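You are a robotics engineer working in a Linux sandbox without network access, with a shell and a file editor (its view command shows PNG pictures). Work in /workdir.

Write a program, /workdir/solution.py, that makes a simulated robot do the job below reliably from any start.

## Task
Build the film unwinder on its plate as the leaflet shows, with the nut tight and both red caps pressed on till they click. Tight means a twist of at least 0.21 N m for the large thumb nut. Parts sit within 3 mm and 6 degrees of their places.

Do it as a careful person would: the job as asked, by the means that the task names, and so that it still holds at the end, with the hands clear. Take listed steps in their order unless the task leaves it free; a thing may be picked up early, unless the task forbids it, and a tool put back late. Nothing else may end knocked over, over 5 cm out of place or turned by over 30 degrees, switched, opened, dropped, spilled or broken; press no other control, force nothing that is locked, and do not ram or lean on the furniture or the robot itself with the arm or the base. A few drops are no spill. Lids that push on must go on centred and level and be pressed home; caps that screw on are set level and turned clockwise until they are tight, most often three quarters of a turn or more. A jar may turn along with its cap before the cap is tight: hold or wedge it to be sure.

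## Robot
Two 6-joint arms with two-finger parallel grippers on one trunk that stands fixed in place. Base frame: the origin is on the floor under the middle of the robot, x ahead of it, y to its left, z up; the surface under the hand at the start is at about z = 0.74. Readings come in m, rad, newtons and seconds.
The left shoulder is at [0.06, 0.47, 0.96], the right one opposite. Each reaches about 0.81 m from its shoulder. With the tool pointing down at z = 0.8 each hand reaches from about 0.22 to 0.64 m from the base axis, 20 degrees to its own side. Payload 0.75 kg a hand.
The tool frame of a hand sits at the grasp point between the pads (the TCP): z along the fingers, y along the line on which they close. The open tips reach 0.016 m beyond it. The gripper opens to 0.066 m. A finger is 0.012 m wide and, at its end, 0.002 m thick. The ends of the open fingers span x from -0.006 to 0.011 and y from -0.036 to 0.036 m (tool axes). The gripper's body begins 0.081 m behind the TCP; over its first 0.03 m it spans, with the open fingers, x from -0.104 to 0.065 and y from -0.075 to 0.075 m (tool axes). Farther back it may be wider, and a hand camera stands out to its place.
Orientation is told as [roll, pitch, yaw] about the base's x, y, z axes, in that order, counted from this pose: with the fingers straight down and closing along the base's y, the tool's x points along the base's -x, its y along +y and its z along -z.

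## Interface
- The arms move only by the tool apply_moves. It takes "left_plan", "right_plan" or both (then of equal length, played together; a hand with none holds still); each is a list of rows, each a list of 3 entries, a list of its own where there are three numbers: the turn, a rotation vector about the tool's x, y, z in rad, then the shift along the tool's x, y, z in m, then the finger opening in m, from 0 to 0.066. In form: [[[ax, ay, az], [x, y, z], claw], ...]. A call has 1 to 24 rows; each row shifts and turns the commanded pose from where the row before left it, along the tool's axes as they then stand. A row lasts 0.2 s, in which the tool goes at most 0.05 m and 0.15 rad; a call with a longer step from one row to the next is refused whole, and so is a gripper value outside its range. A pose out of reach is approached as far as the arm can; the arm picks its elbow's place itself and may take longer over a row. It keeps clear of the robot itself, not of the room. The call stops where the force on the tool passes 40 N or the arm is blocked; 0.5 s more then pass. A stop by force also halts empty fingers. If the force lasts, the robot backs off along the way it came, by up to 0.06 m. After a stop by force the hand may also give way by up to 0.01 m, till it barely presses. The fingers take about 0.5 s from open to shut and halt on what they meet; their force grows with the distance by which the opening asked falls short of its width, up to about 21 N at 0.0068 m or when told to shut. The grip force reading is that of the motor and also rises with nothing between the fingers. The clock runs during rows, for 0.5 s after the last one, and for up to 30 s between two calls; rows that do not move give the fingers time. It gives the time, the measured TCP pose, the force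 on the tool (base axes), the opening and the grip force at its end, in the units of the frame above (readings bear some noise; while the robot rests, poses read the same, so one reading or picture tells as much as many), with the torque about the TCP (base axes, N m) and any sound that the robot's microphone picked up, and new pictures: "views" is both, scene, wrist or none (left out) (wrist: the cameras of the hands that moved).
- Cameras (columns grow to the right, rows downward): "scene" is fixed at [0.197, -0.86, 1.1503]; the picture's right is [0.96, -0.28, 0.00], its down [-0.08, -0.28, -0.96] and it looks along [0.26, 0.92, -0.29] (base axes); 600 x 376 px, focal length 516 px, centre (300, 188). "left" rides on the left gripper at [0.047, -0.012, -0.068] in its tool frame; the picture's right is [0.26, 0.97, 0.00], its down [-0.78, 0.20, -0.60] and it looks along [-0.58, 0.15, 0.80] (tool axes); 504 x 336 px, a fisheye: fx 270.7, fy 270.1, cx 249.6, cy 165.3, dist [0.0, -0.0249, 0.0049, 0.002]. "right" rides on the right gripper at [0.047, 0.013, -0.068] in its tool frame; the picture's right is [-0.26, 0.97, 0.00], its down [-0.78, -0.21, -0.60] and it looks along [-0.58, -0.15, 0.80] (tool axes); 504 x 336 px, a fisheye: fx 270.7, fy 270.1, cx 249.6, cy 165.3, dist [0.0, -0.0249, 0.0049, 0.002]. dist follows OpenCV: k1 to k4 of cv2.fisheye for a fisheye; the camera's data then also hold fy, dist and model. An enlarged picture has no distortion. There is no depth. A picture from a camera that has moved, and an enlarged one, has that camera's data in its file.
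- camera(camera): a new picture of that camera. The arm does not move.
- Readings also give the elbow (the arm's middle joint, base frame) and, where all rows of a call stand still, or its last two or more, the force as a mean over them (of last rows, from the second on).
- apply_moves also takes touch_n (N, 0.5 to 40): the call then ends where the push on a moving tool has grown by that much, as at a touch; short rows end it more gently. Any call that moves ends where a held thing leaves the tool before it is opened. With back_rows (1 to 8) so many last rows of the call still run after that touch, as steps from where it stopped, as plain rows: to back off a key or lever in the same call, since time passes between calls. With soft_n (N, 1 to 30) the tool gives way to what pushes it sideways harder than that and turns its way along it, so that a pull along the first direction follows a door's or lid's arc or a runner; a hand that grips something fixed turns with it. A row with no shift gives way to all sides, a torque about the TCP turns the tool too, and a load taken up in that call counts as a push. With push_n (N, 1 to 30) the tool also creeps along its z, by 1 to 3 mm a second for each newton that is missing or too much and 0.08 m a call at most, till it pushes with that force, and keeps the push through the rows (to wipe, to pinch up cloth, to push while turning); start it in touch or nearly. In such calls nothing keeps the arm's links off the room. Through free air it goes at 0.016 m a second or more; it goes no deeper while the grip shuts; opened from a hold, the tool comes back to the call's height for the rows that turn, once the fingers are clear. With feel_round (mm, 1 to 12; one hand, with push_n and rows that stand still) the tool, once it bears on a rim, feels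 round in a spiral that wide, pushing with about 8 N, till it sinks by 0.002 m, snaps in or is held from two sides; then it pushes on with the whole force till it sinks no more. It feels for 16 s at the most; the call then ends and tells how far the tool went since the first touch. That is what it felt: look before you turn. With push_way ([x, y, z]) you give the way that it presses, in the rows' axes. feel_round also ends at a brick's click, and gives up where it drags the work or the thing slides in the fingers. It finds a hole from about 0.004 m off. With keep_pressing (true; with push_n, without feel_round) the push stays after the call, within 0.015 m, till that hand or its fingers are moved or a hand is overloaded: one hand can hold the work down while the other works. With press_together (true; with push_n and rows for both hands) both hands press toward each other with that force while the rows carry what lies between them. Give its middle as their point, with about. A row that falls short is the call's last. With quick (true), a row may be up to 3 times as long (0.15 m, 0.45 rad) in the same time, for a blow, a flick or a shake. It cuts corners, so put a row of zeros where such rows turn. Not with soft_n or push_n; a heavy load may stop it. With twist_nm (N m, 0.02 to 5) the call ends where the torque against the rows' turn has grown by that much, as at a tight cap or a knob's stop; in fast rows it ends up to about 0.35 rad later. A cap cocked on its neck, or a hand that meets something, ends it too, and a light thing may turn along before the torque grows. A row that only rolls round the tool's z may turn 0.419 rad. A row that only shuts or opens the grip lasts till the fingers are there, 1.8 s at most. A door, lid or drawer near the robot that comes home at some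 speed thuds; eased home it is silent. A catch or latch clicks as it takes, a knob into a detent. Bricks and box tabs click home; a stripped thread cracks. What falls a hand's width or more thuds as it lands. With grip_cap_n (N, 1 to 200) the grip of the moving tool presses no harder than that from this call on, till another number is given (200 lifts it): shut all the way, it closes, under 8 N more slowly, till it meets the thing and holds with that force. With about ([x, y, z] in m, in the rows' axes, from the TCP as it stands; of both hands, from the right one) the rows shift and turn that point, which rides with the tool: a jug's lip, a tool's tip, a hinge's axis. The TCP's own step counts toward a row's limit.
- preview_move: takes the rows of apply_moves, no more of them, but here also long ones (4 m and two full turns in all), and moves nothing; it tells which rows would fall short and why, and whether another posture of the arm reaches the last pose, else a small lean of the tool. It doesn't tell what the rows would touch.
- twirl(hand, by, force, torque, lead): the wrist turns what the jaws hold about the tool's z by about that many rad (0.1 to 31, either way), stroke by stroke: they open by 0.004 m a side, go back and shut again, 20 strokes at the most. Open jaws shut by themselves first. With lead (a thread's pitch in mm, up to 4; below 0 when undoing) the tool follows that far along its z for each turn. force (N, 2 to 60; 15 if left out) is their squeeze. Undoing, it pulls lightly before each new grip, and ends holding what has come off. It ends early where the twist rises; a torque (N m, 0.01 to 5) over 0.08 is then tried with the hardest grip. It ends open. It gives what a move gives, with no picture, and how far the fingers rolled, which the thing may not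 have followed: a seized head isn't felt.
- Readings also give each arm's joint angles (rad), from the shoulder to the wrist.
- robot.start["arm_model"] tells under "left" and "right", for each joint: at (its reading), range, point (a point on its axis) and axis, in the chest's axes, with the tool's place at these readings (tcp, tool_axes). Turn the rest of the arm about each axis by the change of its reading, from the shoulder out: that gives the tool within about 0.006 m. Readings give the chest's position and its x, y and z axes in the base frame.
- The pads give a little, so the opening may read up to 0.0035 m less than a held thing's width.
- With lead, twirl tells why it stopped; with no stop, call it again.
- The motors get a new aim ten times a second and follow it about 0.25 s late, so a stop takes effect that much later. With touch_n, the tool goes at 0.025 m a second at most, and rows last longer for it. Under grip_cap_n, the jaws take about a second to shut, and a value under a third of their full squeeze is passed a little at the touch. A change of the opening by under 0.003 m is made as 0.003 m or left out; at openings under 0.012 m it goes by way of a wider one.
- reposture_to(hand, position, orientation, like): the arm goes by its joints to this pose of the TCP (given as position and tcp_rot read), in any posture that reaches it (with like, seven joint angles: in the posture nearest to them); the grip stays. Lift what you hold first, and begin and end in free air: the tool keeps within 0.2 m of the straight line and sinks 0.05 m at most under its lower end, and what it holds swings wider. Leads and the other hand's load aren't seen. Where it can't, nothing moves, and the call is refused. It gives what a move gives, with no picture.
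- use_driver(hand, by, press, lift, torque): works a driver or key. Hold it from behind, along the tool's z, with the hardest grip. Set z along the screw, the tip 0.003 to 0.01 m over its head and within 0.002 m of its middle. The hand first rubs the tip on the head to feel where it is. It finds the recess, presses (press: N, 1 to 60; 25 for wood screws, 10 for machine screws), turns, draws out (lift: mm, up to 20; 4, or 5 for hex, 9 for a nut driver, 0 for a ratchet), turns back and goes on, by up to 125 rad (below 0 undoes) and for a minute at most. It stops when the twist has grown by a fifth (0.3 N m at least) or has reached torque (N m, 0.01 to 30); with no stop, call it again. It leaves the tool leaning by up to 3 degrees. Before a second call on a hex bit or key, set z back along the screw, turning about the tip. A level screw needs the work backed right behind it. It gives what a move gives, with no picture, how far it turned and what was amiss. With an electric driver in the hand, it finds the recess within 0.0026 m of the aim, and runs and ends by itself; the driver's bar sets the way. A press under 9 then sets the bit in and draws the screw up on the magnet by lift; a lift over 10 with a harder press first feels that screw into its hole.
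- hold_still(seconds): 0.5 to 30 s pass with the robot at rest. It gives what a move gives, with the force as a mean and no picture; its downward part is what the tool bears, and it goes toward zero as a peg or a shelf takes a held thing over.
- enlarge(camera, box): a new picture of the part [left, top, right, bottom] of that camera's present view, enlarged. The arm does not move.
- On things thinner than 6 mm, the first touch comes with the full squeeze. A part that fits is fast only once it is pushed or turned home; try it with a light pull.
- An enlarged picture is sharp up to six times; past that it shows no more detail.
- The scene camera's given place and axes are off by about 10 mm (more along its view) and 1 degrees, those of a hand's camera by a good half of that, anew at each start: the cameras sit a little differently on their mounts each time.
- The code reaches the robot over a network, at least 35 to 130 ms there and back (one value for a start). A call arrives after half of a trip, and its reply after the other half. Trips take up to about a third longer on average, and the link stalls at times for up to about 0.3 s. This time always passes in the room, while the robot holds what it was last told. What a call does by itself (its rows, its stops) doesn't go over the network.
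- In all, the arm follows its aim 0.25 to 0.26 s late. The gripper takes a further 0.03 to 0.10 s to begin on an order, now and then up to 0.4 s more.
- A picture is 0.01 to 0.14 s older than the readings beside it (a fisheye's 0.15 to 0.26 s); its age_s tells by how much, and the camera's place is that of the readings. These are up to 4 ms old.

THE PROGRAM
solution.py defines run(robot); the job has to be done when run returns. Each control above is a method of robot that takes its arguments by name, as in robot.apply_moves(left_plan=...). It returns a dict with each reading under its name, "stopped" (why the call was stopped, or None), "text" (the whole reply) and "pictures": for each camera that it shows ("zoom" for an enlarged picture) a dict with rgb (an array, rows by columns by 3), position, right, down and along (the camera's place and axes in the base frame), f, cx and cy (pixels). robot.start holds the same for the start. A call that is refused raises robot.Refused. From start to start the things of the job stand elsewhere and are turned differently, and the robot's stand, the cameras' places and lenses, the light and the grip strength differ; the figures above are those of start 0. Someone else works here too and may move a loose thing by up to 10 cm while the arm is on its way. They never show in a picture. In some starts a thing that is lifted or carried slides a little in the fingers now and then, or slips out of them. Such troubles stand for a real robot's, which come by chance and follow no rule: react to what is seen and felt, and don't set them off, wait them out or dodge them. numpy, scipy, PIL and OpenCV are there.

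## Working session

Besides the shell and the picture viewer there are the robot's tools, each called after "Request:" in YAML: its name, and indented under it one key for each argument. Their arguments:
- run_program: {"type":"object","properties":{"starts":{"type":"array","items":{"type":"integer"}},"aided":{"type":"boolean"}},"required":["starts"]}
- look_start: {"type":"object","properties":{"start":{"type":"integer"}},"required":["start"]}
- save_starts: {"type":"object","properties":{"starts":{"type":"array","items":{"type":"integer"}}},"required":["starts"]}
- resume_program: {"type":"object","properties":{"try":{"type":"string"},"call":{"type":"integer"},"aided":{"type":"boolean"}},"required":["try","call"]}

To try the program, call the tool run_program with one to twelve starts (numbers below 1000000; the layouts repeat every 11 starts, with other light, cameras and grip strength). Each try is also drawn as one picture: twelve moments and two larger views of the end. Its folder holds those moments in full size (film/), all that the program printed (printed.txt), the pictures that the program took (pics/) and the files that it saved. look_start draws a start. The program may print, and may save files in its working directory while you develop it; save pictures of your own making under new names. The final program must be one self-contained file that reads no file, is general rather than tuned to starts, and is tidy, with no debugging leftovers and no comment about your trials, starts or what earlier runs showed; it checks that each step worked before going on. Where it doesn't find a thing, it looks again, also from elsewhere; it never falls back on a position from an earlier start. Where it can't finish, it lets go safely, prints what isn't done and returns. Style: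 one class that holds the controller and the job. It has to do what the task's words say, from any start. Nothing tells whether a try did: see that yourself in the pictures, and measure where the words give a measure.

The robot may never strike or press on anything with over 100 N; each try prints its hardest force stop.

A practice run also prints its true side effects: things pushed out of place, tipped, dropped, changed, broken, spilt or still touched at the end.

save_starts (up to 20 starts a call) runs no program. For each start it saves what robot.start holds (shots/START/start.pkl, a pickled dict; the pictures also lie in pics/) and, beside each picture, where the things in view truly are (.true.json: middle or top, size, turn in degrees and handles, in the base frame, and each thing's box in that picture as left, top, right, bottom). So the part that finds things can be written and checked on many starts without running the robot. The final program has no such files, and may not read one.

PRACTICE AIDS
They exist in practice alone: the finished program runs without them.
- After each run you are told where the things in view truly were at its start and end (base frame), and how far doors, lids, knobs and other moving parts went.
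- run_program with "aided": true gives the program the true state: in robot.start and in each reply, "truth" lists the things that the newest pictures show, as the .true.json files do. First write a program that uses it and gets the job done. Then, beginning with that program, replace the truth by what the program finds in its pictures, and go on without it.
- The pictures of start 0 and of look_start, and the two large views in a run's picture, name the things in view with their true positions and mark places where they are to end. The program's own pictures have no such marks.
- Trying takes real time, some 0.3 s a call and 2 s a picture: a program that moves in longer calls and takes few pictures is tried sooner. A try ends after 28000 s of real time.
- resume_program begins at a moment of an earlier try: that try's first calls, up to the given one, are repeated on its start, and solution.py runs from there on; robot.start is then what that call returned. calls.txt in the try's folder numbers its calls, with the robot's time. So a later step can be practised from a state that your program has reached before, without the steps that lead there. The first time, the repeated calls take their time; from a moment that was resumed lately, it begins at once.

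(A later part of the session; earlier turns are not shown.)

```bash
cd /workdir; cat src/h_hand.py src/i_fast.py
```

```text
    # --------------------------------------------------------------------------------------------- handling

    def seat(self, part, level=None):
        """The place on a part's post at a level over the plate; without one, where the part is to come to rest."""
        return carried(self.plate, (*part.post, part.level if level is None else level))

    def from_seat(self, part, frame):
        """How far a frame lies beside a part's seat, and how far above."""
        offset = frame[:3, 3] - self.seat(part)
        return np.linalg.norm(offset[:2]), offset[2]

    def costs(self, part, place, post=None):
        top = self.plate[2, 3] + SPINDLE_TOP + 8 * MM if post else CARRY_HEIGHT
        return grip_costs(self.arms.values(), part.kind, place, max(top - place[2], 0), self.heights(part, post))

    def free_places(self, part):
        room = cv2.distanceTransform(np.uint8(self.heights(part) < TABLE + MM), cv2.DIST_L2, 5) * CELL
        places = np.array([(x, y, TABLE) for x in np.arange(0.29, 0.5, 0.02) for y in np.arange(-0.3, 0.21, 0.02)])
        places = places[room[cell_of(places)] > part.kind.radius + 15 * MM]
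        return places[::len(places) // 30 + 1]

    def plan(self, part):
        """How to take a part to its seat or, if no one grip reaches both, to a free place on the way."""
        taking, leaving = self.costs(part, part.frame[:3, 3]), self.costs(part, self.seat(part), part.post)
        if part.kind is NUT:
            leaving = {way: np.max([np.roll(row, shift) for shift in range(7)], axis=0) for way, row in leaving.items()}
        for tried in part.tries:
            discourage(taking, tried.way, tried.taking)
            discourage(leaving, tried.way, tried.leaving)
        best = best_transfer(taking, leaving)
        best.stop = None
        if best.cost > RELAY_COST + 1:
            for stop in self.free_places(part):
                between = self.costs(part, stop)
                first = best_transfer(taking, between)
                first.cost, first.stop = first.cost + best_transfer(between, leaving).cost + RELAY_COST, stop
                best = min(best, first, key=lambda each: each.cost)
        if not np.isfinite(best.cost):
            self.doubt(part, "is out of reach")
        return best

    def doubt(self, part, reason):
        self.mistaken.append((part.kind.name, part.frame))
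        part.frame = None
        raise Mishap(f"the {part.kind.name} {reason}")

    def lower(self, arm, goal, point, step, slack=0.0):
        """Lowers the tool onto the goal, steering a point of it on the way. False if it meets something first.

        Sideways misses within the slack are left alone: there a post does the guiding.
        The lowest pose is kept as the arm's touch.
        """
        if apart(self.within_reach(arm, goal), goal) > MM:
            raise Mishap(f"the {arm.hand} arm does not reach that far")
        free, easy = [FRICTION_PUSH] * 2, (arm.aim, arm.way)
        for _ in range(40):
            miss, arm.touch = self.miss(arm, goal, point), self.tool(arm)
            if miss[2] > -0.5 * MM:
                return True
            off = np.linalg.norm(miss[:2]) + 1e-9
            down = min(step, max(-0.5 * miss[2], 1.5 * MM))
            self.correct(arm, np.r_[0.6 * miss[:2] * max(1 - slack / off, 0), -down, 0.6 * miss[3:]], point)
            push = self.force(arm)[2] - np.median(free)
            sank = self.miss(arm, goal, point)[2] - miss[2] > 0.5 * down
            if push > (2.5 * TOUCH if sank else TOUCH):
                break
            if sank and push < TOUCH:
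                free.append(self.force(arm)[2])
                easy = (arm.aim, arm.way)
        arm.touch = self.tool(arm)
        self.ease_off(arm, *easy)
        return False

    def peck(self, arm, goal, point):
        """Lifts a part off what it touched, sets it down again over the goal and rubs it round. True if it sinks."""
        easy, level = (arm.aim, arm.way), carried(arm.touch, point)[2]
        over = np.r_[self.miss(arm, goal, point)[:2], level - carried(self.tool(arm), point)[2]]
        shifts = [(over[2] + 3 * MM) * UP] + [over + height * MM * UP for height in (3, 3, 1, -1, -2)]
        shifts += list(arc_edge(over - 3 * MM * UP, 0.9 * MM, 8, None)[0]) + [over - 3 * MM * UP]
        self.follow(arm, [arm.angles + self.fine_step(arm, shift, point) for shift in shifts])
        if carried(self.tool(arm), point)[2] < level - 1.2 * MM:
            return True
        self.ease_off(arm, *easy)
        return False

    def best_fit(self, view, part, guesses, spread, span):
        """The best fit of a part from a number of guesses; a very good one ends the search."""
        fits = []
        for guess, reach in [(guess, reach) for guess in guesses for reach in (span, 0)]:
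            fits.append(fit_part(view, part.kind, guess, spread, reach, lambda points: self.hidden(view, points, part)))
            if fits[-1].share > 0.85:
                break
        fit = max(fits, key=lambda each: each.share * min(each.count, 60))
        return fit.frame if fit.share > 0.55 and fit.count > 35 else None

    def measure(self, arm, part):
        """Finds a standing part in a close picture, to a fraction of a millimetre."""
        kind, (x, y) = part.kind, part.frame[:2, 3]
        view = self.look_at(arm, carried(part.frame, (0, 0, kind.height / 2)), kind.radius + kind.height / 2 + 25 * MM)
        found = find_parts([view], kind, (x - 0.09, x + 0.09, y - 0.09, y + 0.09))
        guesses = [part.frame] + [frame for _, frame in found if np.linalg.norm(frame[:2, 3] - (x, y)) < 0.03]
        frame = self.best_fit(view, part, guesses, [0.01, 0.01, 0.003, 0.015, 0.015, 0.001], 10 * MM)
        if frame is None:
            self.doubt(part, "is not where it was seen")
        part.frame = pose(frame[:3, 3])

    def inspect(self, arm, part, level):
        """Looks for a part on its post, first near a level. True if it is there."""
        kind = part.kind
        view = self.look_at(arm, self.seat(part, level + kind.height / 2), kind.radius + kind.height / 2 + 25 * MM)
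        levels = [level, *np.arange(part.level, self.top_of(part) + MM, 7 * MM)]
        part.frame = self.best_fit(view, part, [pose(self.seat(part, each)) for each in levels],
                                   [0.002, 0.002, 0.004, 0.05, 0.05, 0.001], 5 * MM)
        return self.on_post(part)

    def on_post(self, part):
        return part.frame is not None and self.from_seat(part, part.frame)[0] < 5 * MM

    @staticmethod
    def top_of(part):
        return SPINDLE_TOP if part.post == SPINDLE_AT else POST_TOP

    def approach(self, arm, part, grip, heading):
        """Measures a part from a safe height and from just above, and goes down round it with open fingers."""
        pad, over = (0, 0, TIP_Z), part.kind.depth + 22 * MM

        def goal(height=0.0):
            return turned_to(part.frame[:3, 3] + height * UP, heading) @ grip

        self.engage(arm)
        self.rise(arm, TRAVEL_HEIGHT)
        height = max(TRAVEL_HEIGHT - goal()[2, 3], over + 15 * MM)
        self.glide(arm, [goal() @ pose((0, 0, height / goal()[2, 2]))], 0.045, FULL_OPENING)
        self.measure(arm, part)
        self.glide(arm, [goal(height), goal(over + 8 * MM)], opening=finger_gap(part.kind))
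        self.settle(arm, goal(over), pad, 3 * MM, 4 * MM, 4 * MM)
        self.measure(arm, part)
        self.settle(arm, goal(over - 8 * MM), pad, 1.5 * MM, 3 * MM, 8 * MM)
        self.lower(arm, goal(), pad, 6 * MM)
        if self.miss(arm, goal(), pad)[2] < -3 * MM:
            self.clutter = grown(self.clutter)
            raise Mishap(f"the hand met something at the {part.kind.name}")
        self.settle(arm, goal(), pad, 1.0 * MM, 3 * MM, 3 * MM, 4)

    def grip(self, arm, part, grip, heading):
        self.set_opening(arm, part.kind.width - SQUEEZE)
        arm.load, part.held = part, inverse(self.tool(arm)) @ turned_to(part.frame[:3, 3], heading)
        part.held[1, 3] = inverse(grip)[1, 3]
        self.check_hold(arm)

    def holds(self, arm):
        return abs(self.width(arm) + 1.5 * MM - arm.load.kind.width) < 3 * MM

    def check_hold(self, arm):
        if not self.holds(arm):
            raise Mishap(f"the {arm.load.kind.name} is not held")

    def held_frame(self, arm):
        return self.tool(arm) @ arm.load.held

    def is_seated(self, arm):
        """Whether the held part is so far down its post that it may be let go."""
        beside, above = self.from_seat(arm.load, self.held_frame(arm))
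        return beside < 3 * MM and above < MM and (arm.load.clicked or arm.load.kind is not CAP)

    def lift(self, arm, height=CARRY_HEIGHT):
        """Raises the held part's foot to a height."""
        self.rise(arm, self.tool(arm)[2, 3] + height - self.held_frame(arm)[2, 3])
        self.check_hold(arm)

    def gauge(self, arm):
        """Measures how the part sits between the fingers. False if it can't be made out."""
        part, kind = arm.load, arm.load.kind
        view = self.look_at(arm, carried(self.held_frame(arm), (0, 0, kind.height / 2)),
                            kind.radius + kind.height / 2 + 12 * MM)
        self.check_hold(arm)
        pad = pose((np.mean(TIP_X), 0, TIP_Z - 4 * MM))
        slides = [pose((x * MM, 0, z * MM), rotation([0, turn, 0])) for x, z, turn in SLIDES]
        frame = self.best_fit(view, part, [view.tool @ pad @ slide @ inverse(pad) @ part.held for slide in slides],
                              [0.003] * 3 + [0.06, 0.06, 0.001], 4 * MM)
        if frame is not None:
            part.held = inverse(view.tool) @ frame
        return frame is not None

    def carrying(self, arm, place, heading):
        """The tool pose that stands the held part upright at a place."""
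        return turned_to(place, heading) @ inverse(arm.load.held)

    def carry(self, arm, place, heading):
        self.glide(arm, [self.carrying(arm, np.r_[place[:2], max(CARRY_HEIGHT, place[2])], heading)])
        if place[2] < CARRY_HEIGHT - 0.03:
            self.glide(arm, [self.carrying(arm, place + 8 * MM * UP, heading)])
        self.settle(arm, self.carrying(arm, place, heading), arm.load.held[:3, 3], 2 * MM, 4 * MM, 5 * MM)
        self.check_hold(arm)

    def let_go(self, arm):
        part, arm.load = arm.load, None
        part.frame = pose((self.tool(arm) @ part.held)[:3, 3])
        self.set_opening(arm, finger_gap(part.kind) - 2 * MM)

    def withdraw(self, arm):
        tool = self.tool(arm)
        self.glide(arm, [raised(tool, 8 * MM), raised(tool, 30 * MM)], 0.01)

    def put_down(self, arm, place, heading):
        self.carry(arm, place + 15 * MM * UP, heading)
        self.gauge(arm)
        goal = self.within_reach(arm, self.carrying(arm, place - 15 * MM * UP, heading))
        self.lower(arm, goal, arm.load.held[:3, 3], 4 * MM)
        self.let_go(arm)
        self.withdraw(arm)

    def thread_on(self, arm, part, heading):
        """Lowers the held part over its post until it rests at its level."""
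        hover = self.top_of(part) + 13 * MM
        for _ in range(3):
            self.lift(arm, self.seat(part, hover)[2])
            self.carry(arm, self.seat(part, hover), heading)
            self.sight_plate(self.look_at(arm, self.plate[:3, 3], 0.13), self.plate, (8, 4, 3))
            if not self.gauge(arm):
                raise Mishap(f"the {part.kind.name} sits badly in the fingers")
            goal = self.carrying(arm, self.seat(part, hover), heading)
            self.settle(arm, goal, part.held[:3, 3], MM, 10 * MM, 7 * MM, 6)
            if self.work_down(arm, part, heading):
                return
        raise Mishap(f"the {part.kind.name} does not go on")

    def work_down(self, arm, part, heading):
        """Lowers a part past the post's tip and shoulder, pecking round where it catches. True at its level."""
        foot, deepest = part.held[:3, 3], part.level - 4 * MM
        guided = max(self.top_of(part) - 18 * MM, deepest)

        def over(axis, level):
            return self.carrying(arm, np.r_[axis[:2], self.plate[2, 3] + level], heading)

        for index in range(PECKS):
            axis = self.seat(part) + rotation(2.4 * index * UP) @ (0.8 * MM * np.sqrt(max(index - 1, 0)), 0, 0)
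            if index == 0 or self.peck(arm, over(axis, 0), foot):
                if self.lower(arm, over(axis, guided), foot, 2.5 * MM, 0.2 * MM):
                    self.lower(arm, over(self.held_frame(arm)[:3, 3], deepest), foot, 5 * MM, MM)
                self.check_hold(arm)
                beside, above = self.from_seat(part, arm.touch @ part.held)
                if above < (5 if part.kind is CAP else 2.5) * MM:
                    return beside < 5 * MM
        return False

    # -------------------------------------------------------------------------------------------- fastening

    def snapped(self, since):
        return any(word in sound for sound in self.sounds[since:] for word in ("snap", "click"))

    def press_cap(self, arm, cap, since):
        """Pushes the held cap down, step by step, until it is heard to click."""
        easy = (arm.aim, arm.way)
        for _ in range(20):
            if self.snapped(since) or self.force(arm)[2] > CAP_PUSH:
                break
            self.correct(arm, np.r_[-1.5 * MM * UP, 0, 0, 0], cap.held[:3, 3])
        self.ease_off(arm, *easy)
        cap.clicked = self.snapped(since)
        if not cap.clicked:
            raise Mishap("the red cap did not click")

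    def start_nut(self, arm, nut, heading):
        """Turns the held nut into the thread, keeping it centred and lightly pressed."""
        foot, place = nut.held[:3, 3], self.seat(nut, self.held_frame(arm)[2, 3] - self.plate[2, 3])
        for turned in np.arange(0.1, 0.95, 0.1):
            miss = self.miss(arm, self.carrying(arm, place, heading - turned), foot)
            miss[2] = np.clip((self.force(arm)[2] - FRICTION_PUSH - 3) * 0.25 * MM, -1.5 * MM, 1.5 * MM)
            self.correct(arm, miss * (0.6, 0.6, 1, 1, 1, 1), foot)
        if not self.is_seated(arm):
            raise Mishap("the thumb nut did not take the thread")

    def swing(self, arm, place, grip, first, last):
        """Turns the hand about the spindle from one heading to another."""
        headings = np.linspace(first, last, int(abs(first - last) / 0.098) + 2)[1:]
        self.glide(arm, [turned_to(place, heading) @ grip for heading in headings])

    @staticmethod
    def is_tight(nut):
        """Whether the twists felt show it, despite their noise: the lower they are, the more of them it takes."""
        return any(np.sum(np.array(nut.twists) > twist) >= count for twist, count in ((HARD, 1), (FIRM, 3), (TIGHT, 8)))

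    def wring(self, arm, nut, place, grip, stroke):
        """One stroke in short steps, till the nut is tight or the fingers skid round it. Gives the last heading."""
        headings = np.linspace(stroke.first, stroke.last, int((stroke.first - stroke.last) / 0.15) + 2)
        for first, last in zip(headings, headings[1:]):
            self.swing(arm, place, grip, first, last)
            nut.twists.append(self.twist(arm))
            skidded = apart(self.tool(arm), turned_to(place, last) @ grip) > 4.5 * MM
            if self.is_tight(nut) or skidded and max(nut.twists[-3:]) > TIGHT / 1.5:
                break
        return last

    def tighten(self, nut):
        """Runs the nut down stroke by stroke, measuring it between them, until it is down and tight."""
        costs = self.costs(nut, self.seat(nut, NUT_SEAT), nut.post)
        for tried in nut.strokes:
            discourage(costs, tried.way, tried.first)
        stroke = best_stroke(costs)
        if stroke is None:
            raise Mishap("there is no room to turn the thumb nut")
        nut.strokes.append(stroke)
        hand, lean, side = stroke.way
        arm, grip, pad = self.arms[hand], grip_pose(NUT, lean, side), (0, 0, TIP_Z)
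        advance = PITCH * (stroke.first - stroke.last) / (2 * np.pi)
        self.approach(arm, nut, grip, stroke.first)
        levels = []
        while len(levels) < 20 * MM / advance:
            levels.append(nut.frame[2, 3] - self.plate[2, 3])
            place, heading = self.seat(nut, levels[-1]), stroke.last
            self.grip(arm, nut, grip, stroke.first)
            if levels[-1] > NUT_SEAT + advance + 0.8 * MM:
                self.swing(arm, place - MM * UP, grip, stroke.first, stroke.last)
            else:
                heading = self.wring(arm, nut, place, grip, stroke)
            self.let_go(arm)
            if self.is_tight(nut):
                return self.withdraw(arm)
            self.swing(arm, place, grip, heading, stroke.first)
            self.settle(arm, turned_to(place, stroke.first) @ grip, pad, 1.5 * MM, 3 * MM, 4 * MM, 4)
            if not self.inspect(arm, nut, levels[-1]):
                raise Mishap("the thumb nut left the spindle")
        raise Mishap("the thumb nut does not get tight")

    # ---------------------------------------------------------------------------------------------- the job

    def search(self, part):
        """Looks for a part on its post, if it has been held, then over the whole bench; both from several places."""
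        arm = min(self.arms.values(), key=lambda each: np.linalg.norm(self.seat(part) - each.shoulder))
        for turn in SEARCH_TURNS if part.held is not None else ():
            self.view_plate(arm, self.plate, turn, *PLATE_VIEWS[0][1:])
            if self.inspect(arm, part, part.level):
                return
        self.searches += 1
        self.take_stock(self.overview(SURVEY_SHIFTS[self.searches % len(SURVEY_SHIFTS)]))
        if part.frame is None:
            raise Mishap(f"the {part.kind.name} was not found")

    def mount(self, part):
        """Takes a part to its post, or to a free place on the way there."""
        plan = self.plan(part)
        hand, lean, side = plan.way
        arm, grip = self.arms[hand], grip_pose(part.kind, lean, side)
        part.tries.append(plan)
        self.approach(arm, part, grip, plan.taking)
        self.grip(arm, part, grip, plan.taking)
        self.lift(arm)
        if plan.stop is not None:
            return self.put_down(arm, plan.stop, plan.leaving)
        since = len(self.sounds)
        self.thread_on(arm, part, plan.leaving)
        if part.kind is NUT:
            self.start_nut(arm, part, plan.leaving)
        elif part.kind is CAP:
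            self.press_cap(arm, part, since)
        self.let_go(arm)
        self.withdraw(arm)
        if not self.inspect(arm, part, part.level):
            raise Mishap(f"the {part.kind.name} is not seen on its post")

    def is_home(self, part):
        """Whether a part was last seen down on its seat and, if it is a cap, was heard to click."""
        down = self.on_post(part) and self.from_seat(part, part.frame)[1] < 2.5 * MM
        return down and (part.clicked or part.kind is not CAP)

    def advance(self, part):
        """Does what a part needs next. True once it is fitted."""
        if part.fitted:
            return True
        if part.frame is None:
            self.search(part)
        elif part.kind is NUT and self.on_post(part):
            self.tighten(part)
            part.fitted = True
        elif self.is_home(part):
            part.frame, part.fitted = pose(self.seat(part)), True
        else:
            self.mount(part)
        return part.fitted

    def unload(self, arm):
        """Frees a hand of its part: where it is, if it is seated or has slipped, else at a free place."""
        part = arm.load
        if not self.holds(arm):
            self.let_go(arm)
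            part.frame = None
        elif self.is_seated(arm) or part.kind is NUT and self.on_post(part):
            self.let_go(arm)
        else:
            self.lift(arm)
            self.regain(arm)
            rows = [(self.costs(part, place)[part.tries[-1].way], place) for place in self.free_places(part)]
            if not rows:
                raise Mishap(f"there is no free place for the {part.kind.name}")
            row, place = min(rows, key=lambda each: each[0].min())
            self.put_down(arm, place, HEADINGS[row.argmin()])

    def recover(self):
        """After a mishap, empties both hands and takes them up into free air."""
        for arm in self.arms.values():
            if arm.load is not None:
                self.unload(arm)
            self.rise(arm, TRAVEL_HEIGHT + 0.02)
            self.regain(arm)

    def persist(self, step):
        """Repeats a step until it says that it is done, recovering from mishaps. Gives up after too many."""
        mishaps, upset = [], False
        for _ in range(4 * MISHAPS):
            try:
                if upset:
                    self.recover()
                    upset = False
                if step():
                    return
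            except Mishap as mishap:
                print(f"Mishap: {mishap}.")
                mishaps.append(mishap)
                upset = True
                if len(mishaps) >= MISHAPS:
                    raise
        raise Mishap("the work makes no progress")

    def clear_hands(self):
        self.recover()
        for arm in self.arms.values():
            self.park(arm)
        return True

    def build(self):
        try:
            self.persist(self.survey)
            for part in self.parts:
                self.persist(partial(self.advance, part))
            print("The film unwinder is built.")
        except Mishap as mishap:
            missing = [part.kind.name for part in self.parts if not part.fitted] or ["all parts"]
            print(f"Giving up: {mishap}. Not fitted: {', '.join(missing)}.")
        try:
            self.persist(self.clear_hands)
        except Mishap as mishap:
            print(f"The hands could not be parked: {mishap}.")


def run(robot):
    UnwinderBuilder(robot).build()
```

```bash
cd /workdir; grep -n "fit .* black roller" runs/040_start73001/log.txt | awk '$7>0.5' ; grep -E "before|after" runs/040_start73001/printed.txt runs/040_start73003/printed.txt; cat dev/multi.py; cat dev/log.py
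```

```text
1182:    fit 798 black roller share 0.73 n 82 moved [ -1.7   4.5  14.9 -26.  -67.9   0.1] tilt [-67.8  26. ]
1184:    fit 798 black roller share 0.73 n 82 moved [ -1.5   4.5   7.9 -26.3 -72.    0.2] tilt [-72.   26.3]
1202:    fit 803 black roller share 0.74 n 75 moved [  3.5  -0.   15.5 -16.   -6.2   0. ] tilt [-6.2 16. ]
1204:    fit 803 black roller share 0.74 n 76 moved [  3.5   0.    8.4 -14.   -6.4   0. ] tilt [-6.3 14. ]
1206:    fit 803 black roller share 0.74 n 75 moved [ 3.5  0.7  1.4  1.3 -5.9 -0. ] tilt [-5.9 -1.3]
1208:    fit 803 black roller share 0.74 n 76 moved [ 3.4  1.2 -5.5 13.5 -2.3 -0. ] tilt [ -2.3 -13.5]
1210:    fit 803 black roller share 0.73 n 74 moved [  3.    1.9 -11.8  28.9   6.8  -0. ] tilt [  6.8 -28.9]
1212:    fit 803 black roller share 0.61 n 61 moved [ 2.7  1.8 -3.4 41.  22.3 -0.1] tilt [ 22.3 -41. ]
1239:    fit 811 black roller share 0.99 n 142 moved [-0.7  0.5 -0.4 -1.5  0.9 -0. ] tilt [0.9 1.5]
1244:    fit 815 black roller share 0.99 n 142 moved [ 0.1  0.  -0.1 -1.1  0.9 -0. ] tilt [0.9 1.1]
1265:    fit 833 black roller share 0.93 n 117 moved [ 0.2  0.1 -2.4  3.5  3.4  0. ] tilt [ 6.9 -3.6]
1297:    fit 861 black roller share 0.56 n 61 moved [ -3.5  -2.   -0.9 -68.3 127.5  -1.1] tilt [127.1  68. ]
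1298:    fit 861 black roller share 0.93 n 104 moved [ 1.3  0.6 -1.4  0.5  1.  -0. ] tilt [ 1.  -0.5]
1304:    fit 867 black roller share 0.86 n 104 moved [  1.8   3.9   0.5  82.4 -24.6   0.2] tilt [-24.5 -82.3]
1307:    fit 872 black roller share 0.72 n 83 moved [  3.6  -0.8  -0.2 -30.7 -75.8   0.2] tilt [-75.7  30.7]
1308:    fit 872 black roller share 0.99 n 86 moved [-0.5  0.5 -1.3 -0.6 17.6 -0. ] tilt [17.6  0.6]
1311:    fit 877 black roller share 0.75 n 89 moved [  1.8   3.3   0.6  76.  -32.7   0.4] tilt [-32.7 -75.9]
1312:    fit 877 black roller share 0.92 n 108 moved [ 0.6 -0.4 -1.4  0.5  2.3  0. ] tilt [ 2.3 -0.5]
runs/040_start73001/printed.txt:66 before brake washer [(False, 0.0, None), (False, 0.0, None), (False, 0.0, None)]
runs/040_start73001/printed.txt:140 after  brake washer [(True, 0.96, np.float64(-1.5)), (True, 0.96, np.float64(-1.1)), (True, 0.94, np.float64(-1.6))]
runs/040_start73001/printed.txt:155 before roll hub [(False, 0.05, None), (False, 0.02, None), (False, 0.06, None)]
runs/040_start73001/printed.txt:225 after  roll hub [(True, 0.96, np.float64(-1.2)), (True, 0.96, np.float64(-1.8)), (True, 0.95, np.float64(-1.1))]
runs/040_start73001/printed.txt:240 before film roll [(False, 0.0, None), (False, 0.0, None), (False, 0.0, None)]
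runs/040_start73001/printed.txt:316 after  film roll [(True, 0.98, np.float64(-1.5)), (True, 0.97, np.float64(-1.5)), (True, 0.97, np.float64(-1.5))]
runs/040_start73001/printed.txt:331 before clamp disc [(False, 0.0, None), (False, 0.0, None), (False, 0.0, None)]
runs/040_start73001/printed.txt:397 after  clamp disc [(True, 0.73, np.float64(-2.1)), (True, 0.55, np.float64(-1.8)), (True, 0.82, np.float64(-1.9))]
runs/040_start73001/printed.txt:412 before thumb nut [(False, 0.0, None), (False, 0.0, None), (False, 0.0, None)]
runs/040_start73001/printed.txt:708 after  thumb nut [(True, 0.99, np.float64(-7.4)), (True, 1.0, np.float64(-7.4)), (True, 1.0, np.float64(-7.6))]
runs/040_start73001/printed.txt:723 before white roller [(False, 0.13, None), (False, 0.22, None), (False, 0.1, None)]
runs/040_start73001/printed.txt:793 after  white roller [(True, 0.88, np.float64(-0.4)), (True, 0.91, np.float64(-0.4)), (True, 0.94, np.float64(0.6))]
runs/040_start73001/printed.txt:808 before black roller [(True, 0.73, np.float64(28.9)), (True, 0.74, np.float64(29.4)), (False, 0.14, None)]
runs/040_start73001/printed.txt:877 after  black roller [(True, 0.86, np.float64(0.5)), (True, 0.99, np.float64(-1.3)), (True, 0.92, np.float64(-1.4))]
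runs/040_start73001/printed.txt:892 before red cap [(False, 0.0, None), (False, 0.0, None), (False, 0.0, None)]
runs/040_start73001/printed.txt:954 after  red cap [(True, 1.0, np.float64(-0.7)), (True, 1.0, np.float64(-0.7)), (True, 0.99, np.float64(-1.0))]
runs/040_start73001/printed.txt:969 before red cap [(False, 0.0, None), (False, 0.0, None), (False, 0.0, None)]
runs/040_start73001/printed.txt:1036 after  red cap [(True, 0.96, np.float64(0.7)), (True, 0.99, np.float64(2.7)), (True, 0.97, np.float64(0.4))]
runs/040_start73003/printed.txt:68 before brake washer [(False, 0.0, None), (False, 0.0, None), (False, 0.0, None)]
runs/040_start73003/printed.txt:138 after  brake washer [(True, 0.96, np.float64(-1.7)), (True, 0.94, np.float64(-1.4)), (True, 0.96, np.float64(-1.5))]
runs/040_start73003/printed.txt:153 before roll hub [(False, 0.04, None), (False, 0.04, None), (False, 0.04, None)]
runs/040_start73003/printed.txt:227 after  roll hub [(True, 0.9, np.float64(-1.1)), (True, 0.92, np.float64(-1.6)), (True, 0.93, np.float64(-1.4))]
runs/040_start73003/printed.txt:242 before film roll [(False, 0.0, None), (False, 0.01, None), (False, 0.0, None)]
runs/040_start73003/printed.txt:310 after  film roll [(True, 0.99, np.float64(-1.5)), (True, 0.99, np.float64(-1.9)), (True, 0.99, np.float64(-1.7))]
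runs/040_start73003/printed.txt:325 before clamp disc [(False, 0.01, None), (False, 0.0, None), (False, 0.0, None)]
runs/040_start73003/printed.txt:392 after  clamp disc [(True, 0.79, np.float64(-1.8)), (True, 0.87, np.float64(-1.5)), (True, 0.79, np.float64(-1.0))]
runs/040_start73003/printed.txt:407 before thumb nut [(False, 0.0, None), (False, 0.0, None), (False, 0.0, None)]
runs/040_start73003/printed.txt:637 after  thumb nut [(True, 1.0, np.float64(-7.6)), (True, 1.0, np.float64(-8.0)), (True, 1.0, np.float64(-7.6))]
runs/040_start73003/printed.txt:653 before white roller [(False, 0.05, None), (False, 0.06, None), (False, 0.08, None)]
runs/040_start73003/printed.txt:728 after  white roller [(True, 0.97, np.float64(-0.9)), (True, 0.96, np.float64(-1.5)), (True, 0.98, np.float64(-0.7))]
runs/040_start73003/printed.txt:743 before black roller [(False, 0.09, None), (False, 0.13, None), (False, 0.09, None)]
runs/040_start73003/printed.txt:823 after  black roller [(True, 0.96, np.float64(-1.1)), (True, 0.96, np.float64(-1.0)), (True, 0.97, np.float64(-0.9))]
runs/040_start73003/printed.txt:838 before red cap [(False, 0.0, None), (False, 0.0, None), (False, 0.0, None)]
runs/040_start73003/printed.txt:909 after  red cap [(True, 0.9, np.float64(-0.4)), (False, 0.09, None), (True, 0.97, np.float64(-0.2))]
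runs/040_start73003/printed.txt:924 before red cap [(False, 0.0, None), (False, 0.0, None), (False, 0.0, None)]
runs/040_start73003/printed.txt:991 after  red cap [(True, 0.98, np.float64(-0.1)), (True, 0.99, np.float64(0.2)), (True, 1.0, np.float64(0.1))]
"""python3 dev/multi.py out.png RUN:call RUN:call ... : overlays from several runs"""
import sys; sys.path.insert(0, '/workdir/dev')
from show import *
ims = []; cache = {}
for a in sys.argv[2:]:
    run, call = a.split(':')
    if run not in cache: cache[run] = pickle.load(open(f'/workdir/runs/{run}/views.pkl', 'rb'))
    ims += [overlay(v, size=520 if len(sys.argv) <= 8 else 400) for v in cache[run] if v.call == int(call)]
sheet(ims, sys.argv[1], min(len(ims), 3 if len(ims) <= 6 else 4))

import pickle, time, traceback, builtins, os
np.set_printoptions(linewidth=220, suppress=True, precision=1)
OUT = open('log.txt', 'w')
def P(*a): builtins.print(*a, file=OUT, flush=True)
def print(*a): P('>>>', NCALL[0], *a); builtins.print(NCALL[0], *a)
NCALL = [0]; KEYS = set(); VIEWS = []; TRUTH = [None]
class Counted:
    def __init__(s, r): s.r = r; s.start = r.start; s.Refused = r.Refused; KEYS.update(r.start)
    def __getattr__(s, n):
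        f = getattr(s.r, n)
        def g(**k):
            NCALL[0] += 1
            out = f(**k)
            if out.get('truth'): TRUTH[0] = out['truth']
            new = [x for x in out if x not in KEYS and not any(w in x for w in ('joints allow', 'mean force', 'times; it', 'stops so far', 'truth'))]
            if new or out.get('stopped'): P('   !!', NCALL[0], n, {x: out[x] for x in new}, out.get('stopped'))
            return out
        return g
def traced(name, show=None):
    f = getattr(UnwinderBuilder, name)
    def g(self, *a, **k):
        n0 = NCALL[0]; r = f(self, *a, **k)
        P(f'[{n0}-{NCALL[0]} t={self.reading["clock"]:.0f}] {name}', r if isinstance(r, (bool, np.bool_, float, str)) else '', show(self, r, *a, **k) if show else '')
        return r
    setattr(UnwinderBuilder, name, g)
def onp(s, p): return carried(inverse(s.plate), p) * 1e3
_correct = UnwinderBuilder.correct
def correct(self, arm, miss, point, *a, **k):
    p0 = carried(self.tool(arm), point); r = _correct(self, arm, miss, point, *a, **k); p = carried(self.tool(arm), point)
    P('      c', NCALL[0], 'ask', miss[:3] * 1e3, 'got', (p - p0) * 1e3, 'at', onp(self, p), 'F', self.force(arm), 'lead', (arm.aim - arm.angles) * 1e3, 'w %.1f' % (self.width(arm) * 1e3))
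    return r
UnwinderBuilder.correct = correct
_look = UnwinderBuilder.look
def look(self, arm, box):
    v = _look(self, arm, box); v.call = NCALL[0]; VIEWS.append(v); return v
UnwinderBuilder.look = look
_fit_part = fit_part
def fit_part(view, kind, guess, *a, **k):
    f = _fit_part(view, kind, guess, *a, **k)
    if f.share * min(f.count, 60) >= getattr(view, 'best', 0): view.fit = (kind.name, guess, f.frame); view.best = f.share * min(f.count, 60)
    P('    fit', NCALL[0], kind.name, 'share %.2f n %d' % (f.share, f.count), 'moved', gap(f.frame, guess) * 1e3, 'tilt', f.frame[:2, 2] * 1e3); return f
_fit_plate = UnwinderBuilder.fit_plate
def fit_plate(self, view, guess, spans):
    f = _fit_plate(self, view, guess, spans); P('    plate', NCALL[0], view.arm.hand, 'share %.2f n %d' % (f.share, f.count), 'moved', gap(f.frame, guess) * 1e3); return f
UnwinderBuilder.fit_plate = fit_plate
_best_stroke = best_stroke
def best_stroke(c): r = _best_stroke(c); P('stroke', r.way[0], np.round([r.way[1], r.first, r.last, r.merit], 2).tolist()); return r
for n in ('settle', 'lower', 'peck'): traced(n, lambda s, r, arm, goal, point, *a, **k: s.miss(arm, goal, point) * 1e3)
traced('plan', lambda s, r, part: (part.kind.name, r.way[0], np.round([*r.way[1:], r.cost, r.taking, r.leaving], 2).tolist(), r.stop))
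traced('take_stock', lambda s, r, *a: [(p.kind.name, None if p.frame is None else np.round(p.frame[:3, 3] * 1e3).astype(int).tolist()) for p in s.parts])
traced('grip', lambda s, r, arm, *a: 'width %.1f force %.1f' % (s.width(arm) * 1e3, s.reading[arm.hand + '_grip_force']))
traced('inspect', lambda s, r, arm, part, *a: (part.kind.name, None if part.frame is None else onp(s, part.frame[:3, 3])))
traced('work_down', lambda s, r, arm, part, *a: (part.kind.name, onp(s, s.held_frame(arm)[:3, 3])))
traced('wring', lambda s, r, arm, nut, *a: (np.array(nut.twists[-14:]) * 100).round().astype(int).tolist())
traced('swing', lambda s, r, arm, place, grip, a, z: ('h %.2f' % z, onp(s, (s.tool(arm) @ inverse(grip))[:3, 3]), s.force(arm), 'tw %.2f Mz %.2f w %.1f' % (s.twist(arm), s.reading[arm.hand + '_moment'][2], s.width(arm) * 1e3)))
for n in ('thread_on', 'let_go', 'gauge', 'measure', 'survey', 'press_cap', 'start_nut', 'tighten', 'recover', 'put_down', 'search'): traced(n)
def save(b, name='state'):
    d = dict(vars(b)); d['robot'] = d['reading'] = None
    pickle.dump(d, open(f'{name}.pkl', 'wb'))
def dump():
    for v in VIEWS: v.image = np.uint8(v.image + .5); v.covers = [SimpleNamespace(kind=p.kind, frame=p.frame) for p in v.covers]
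    pickle.dump(VIEWS, open('views.pkl', 'wb'))
def restore(robot, path):
    b = UnwinderBuilder.__new__(UnwinderBuilder); r, rd = Counted(robot), (robot.start if 'left_position' in robot.start else robot.hold_still(seconds=.5)); KEYS.update(rd)
    vars(b).update(pickle.load(open(path, 'rb'))); b.robot, b.reading = r, rd
    for a in b.arms.values(): b.read_joints(a)
    K = {k.name: k for k in (WASHER, HUB, ROLL, DISC, NUT, WHITE_ROLLER, BLACK_ROLLER, CAP)}
    for p in b.parts: p.kind = K[p.kind.name]; p.strokes = getattr(p, 'strokes', [])
    return b
_glide = UnwinderBuilder.glide
def glide(self, arm, goals, *a, **k):
    r = _glide(self, arm, goals, *a, **k)
    P('      g', NCALL[0], arm.hand[0], 'to', goals[-1][:3, 3] * 1e3, 'miss', self.miss(arm, goals[-1], (0, 0, 0)) * 1e3, 'lead', (arm.aim - arm.angles) * 1e3, 'q3 %.2f' % arm.angles[2], 'F', self.force(arm), 'edges', np.array(arm.edges) * 1e3)
    return r
UnwinderBuilder.glide = glide
_best_fit = UnwinderBuilder.best_fit
def best_fit(self, view, part, guesses, spread, span):
    view.task = dict(kind=part.kind.name, guesses=guesses, spread=spread, span=span, others=[(p.kind.name, view.tool @ p.held if p is view.arm.load else p.frame) for p in self.parts if p is not part and p.frame is not None], seat=self.seat(part), held=part is view.arm.load)
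    return _best_fit(self, view, part, guesses, spread, span)
UnwinderBuilder.best_fit = best_fit
_advance = UnwinderBuilder.advance
def advance(self, part):
    if part.fitted: return True
    save(self, f'at{NCALL[0]}'); P('ADVANCE', NCALL[0], part.kind.name); return _advance(self, part)
UnwinderBuilder.advance = advance
def run(robot):
    try:
        if os.path.exists('/workdir/dev/resume.txt'):
            path = open('/workdir/dev/resume.txt').read().strip(); b = restore(robot, '/workdir/runs/' + path); NCALL[0] = int(path.split('at')[-1][:-4]); UnwinderBuilder.survey = lambda self: True; b.build()
        else: UnwinderBuilder(Counted(robot)).build()
    except Exception: P(traceback.format_exc()); raise
    finally: dump()
```

```bash
cd /workdir; python3 dev/multi.py v/a.png 040_start73001:798 040_start73001:803 040_start73001:808 040_start73001:867 040_start73001:872 040_start73001:877; cat dev/reg.py; cat dev/show.py
```

```text
"""python3 dev/reg.py [wb] : refits all stored tasks, lists the weak ones"""
import sys, glob, time; sys.path.insert(0,'/workdir/dev')
from show import *
from multiprocessing import Pool
np.set_printoptions(linewidth=200, suppress=True, precision=1)
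REF = np.array([.655, 1, 1.26]) * 140
def prep(v):
    v.image = np.float32(v.image)
    if not getattr(v, 'balanced', False): v.image = np.float32(np.minimum(v.image * REF / 140 * v.bench[1] / v.bench, 255))
    return v
def refit(v):
    t = v.task; kind = K[t['kind']]
    def hidden(points):
        h = behind_fingers(v, points)
        foot = np.r_[t['seat'][:2], .7485]; h |= behind_cylinder(v.camera[:3, 3] - foot, points - foot, 4.5 * MM, 0, .054 if 'roller' in kind.name or 'cap' in kind.name else .065)
        for n, f in t['others']:
            to = inverse(f); h |= behind_part(K[n], carried(to, v.camera[:3, 3]), carried(to, points), 1.5 * MM)
        return h
    fits = []
    for g, reach in [(g, reach) for g in t['guesses'][:(9 if t['held'] else 3)] for reach in (t['span'], 0)]:
        fits.append(fit_part(v, kind, g, t['spread'], reach, hidden))
        if fits[-1].share > .83: break
    return max(fits, key=lambda e: e.share * min(e.count, 60))
def one(f):
    cv2.setNumThreads(1); out = []
    for v in pickle.load(open(f, 'rb')):
        fit = refit(prep(v)); t = v.task
        out.append((v.run, v.call, t['kind'], 'held' if t['held'] else 'post' if t['span'] < .006 else 'bench', fit.share, fit.count, gap(fit.frame, t['guesses'][0]) * 1e3, gap(fit.frame, v.fit[2]) * 1e3))
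    return out
if __name__ == '__main__':
    t0 = time.time(); R = sum(Pool(2).map(one, sorted(glob.glob('/workdir/reg/*.pkl'))), [])
    for k in K:
        print(k.ljust(13), ' | '.join(m + ' ' + ' '.join('%2d' % round(100 * s) for s in np.percentile([r[4] for r in R if r[2] == k and r[3] == m] or [0], (0, 10, 30, 50))) for m in ('bench', 'held', 'post')))
    for r in R:
        if r[4] < .72 or r[5] < 40 or np.linalg.norm(r[7][:3]) > 1: print(r[0], r[1], r[2], r[3], '%.2f %d' % r[4:6], r[6][:5], 'vs old', r[7][:5])
    print('%.0f s' % (time.time() - t0))
"""python3 dev/show.py RUN out.png call call ... : overlays of part fits"""
import sys, pickle; sys.path.insert(0, '/workdir')
from lib import *
K = {k.name: k for k in (WASHER, HUB, ROLL, DISC, NUT, WHITE_ROLLER, BLACK_ROLLER, CAP)}
def overlay(v, kind=None, frame=None, size=520):
    im = np.uint8(np.clip(v.image, 0, 255)).copy(); s = size / max(im.shape[:2])
    im = cv2.resize(im, None, fx=s, fy=s, interpolation=cv2.INTER_AREA)
    if kind is None and hasattr(v, 'fit'): kind, frame = K[v.fit[0]], v.fit[2]
    if kind is not None:
        eye = carried(inverse(frame), v.camera[:3, 3])
        for pts, *_ in part_edges(kind, eye, False):
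            w = carried(frame, pts); w = w[~behind_fingers(v, w)]
            for p in project(v, w) * s: cv2.circle(im, (int(p[0]), int(p[1])), 1, (0, 255, 0), -1)
    cv2.putText(im, str(getattr(v, 'call', '')), (5, 18), 0, .6, (255, 255, 0), 2)
    out = np.zeros((size, size, 3), np.uint8); out[:im.shape[0], :im.shape[1]] = im
    return out
def sheet(ims, name, cols=3):
    while len(ims) % cols: ims.append(np.zeros_like(ims[0]))
    cv2.imwrite(name, np.vstack([np.hstack(ims[i:i + cols]) for i in range(0, len(ims), cols)])[..., ::-1])
if __name__ == '__main__':
    V = pickle.load(open(f'/workdir/runs/{sys.argv[1]}/views.pkl', 'rb')); calls = [int(c) for c in sys.argv[3:]]
    ims = [overlay(v, size=520 if len(calls) <= 6 else 400) for v in V if v.call in calls]
    sheet(ims, sys.argv[2], min(len(ims), 3 if len(calls) <= 6 else 4))
```

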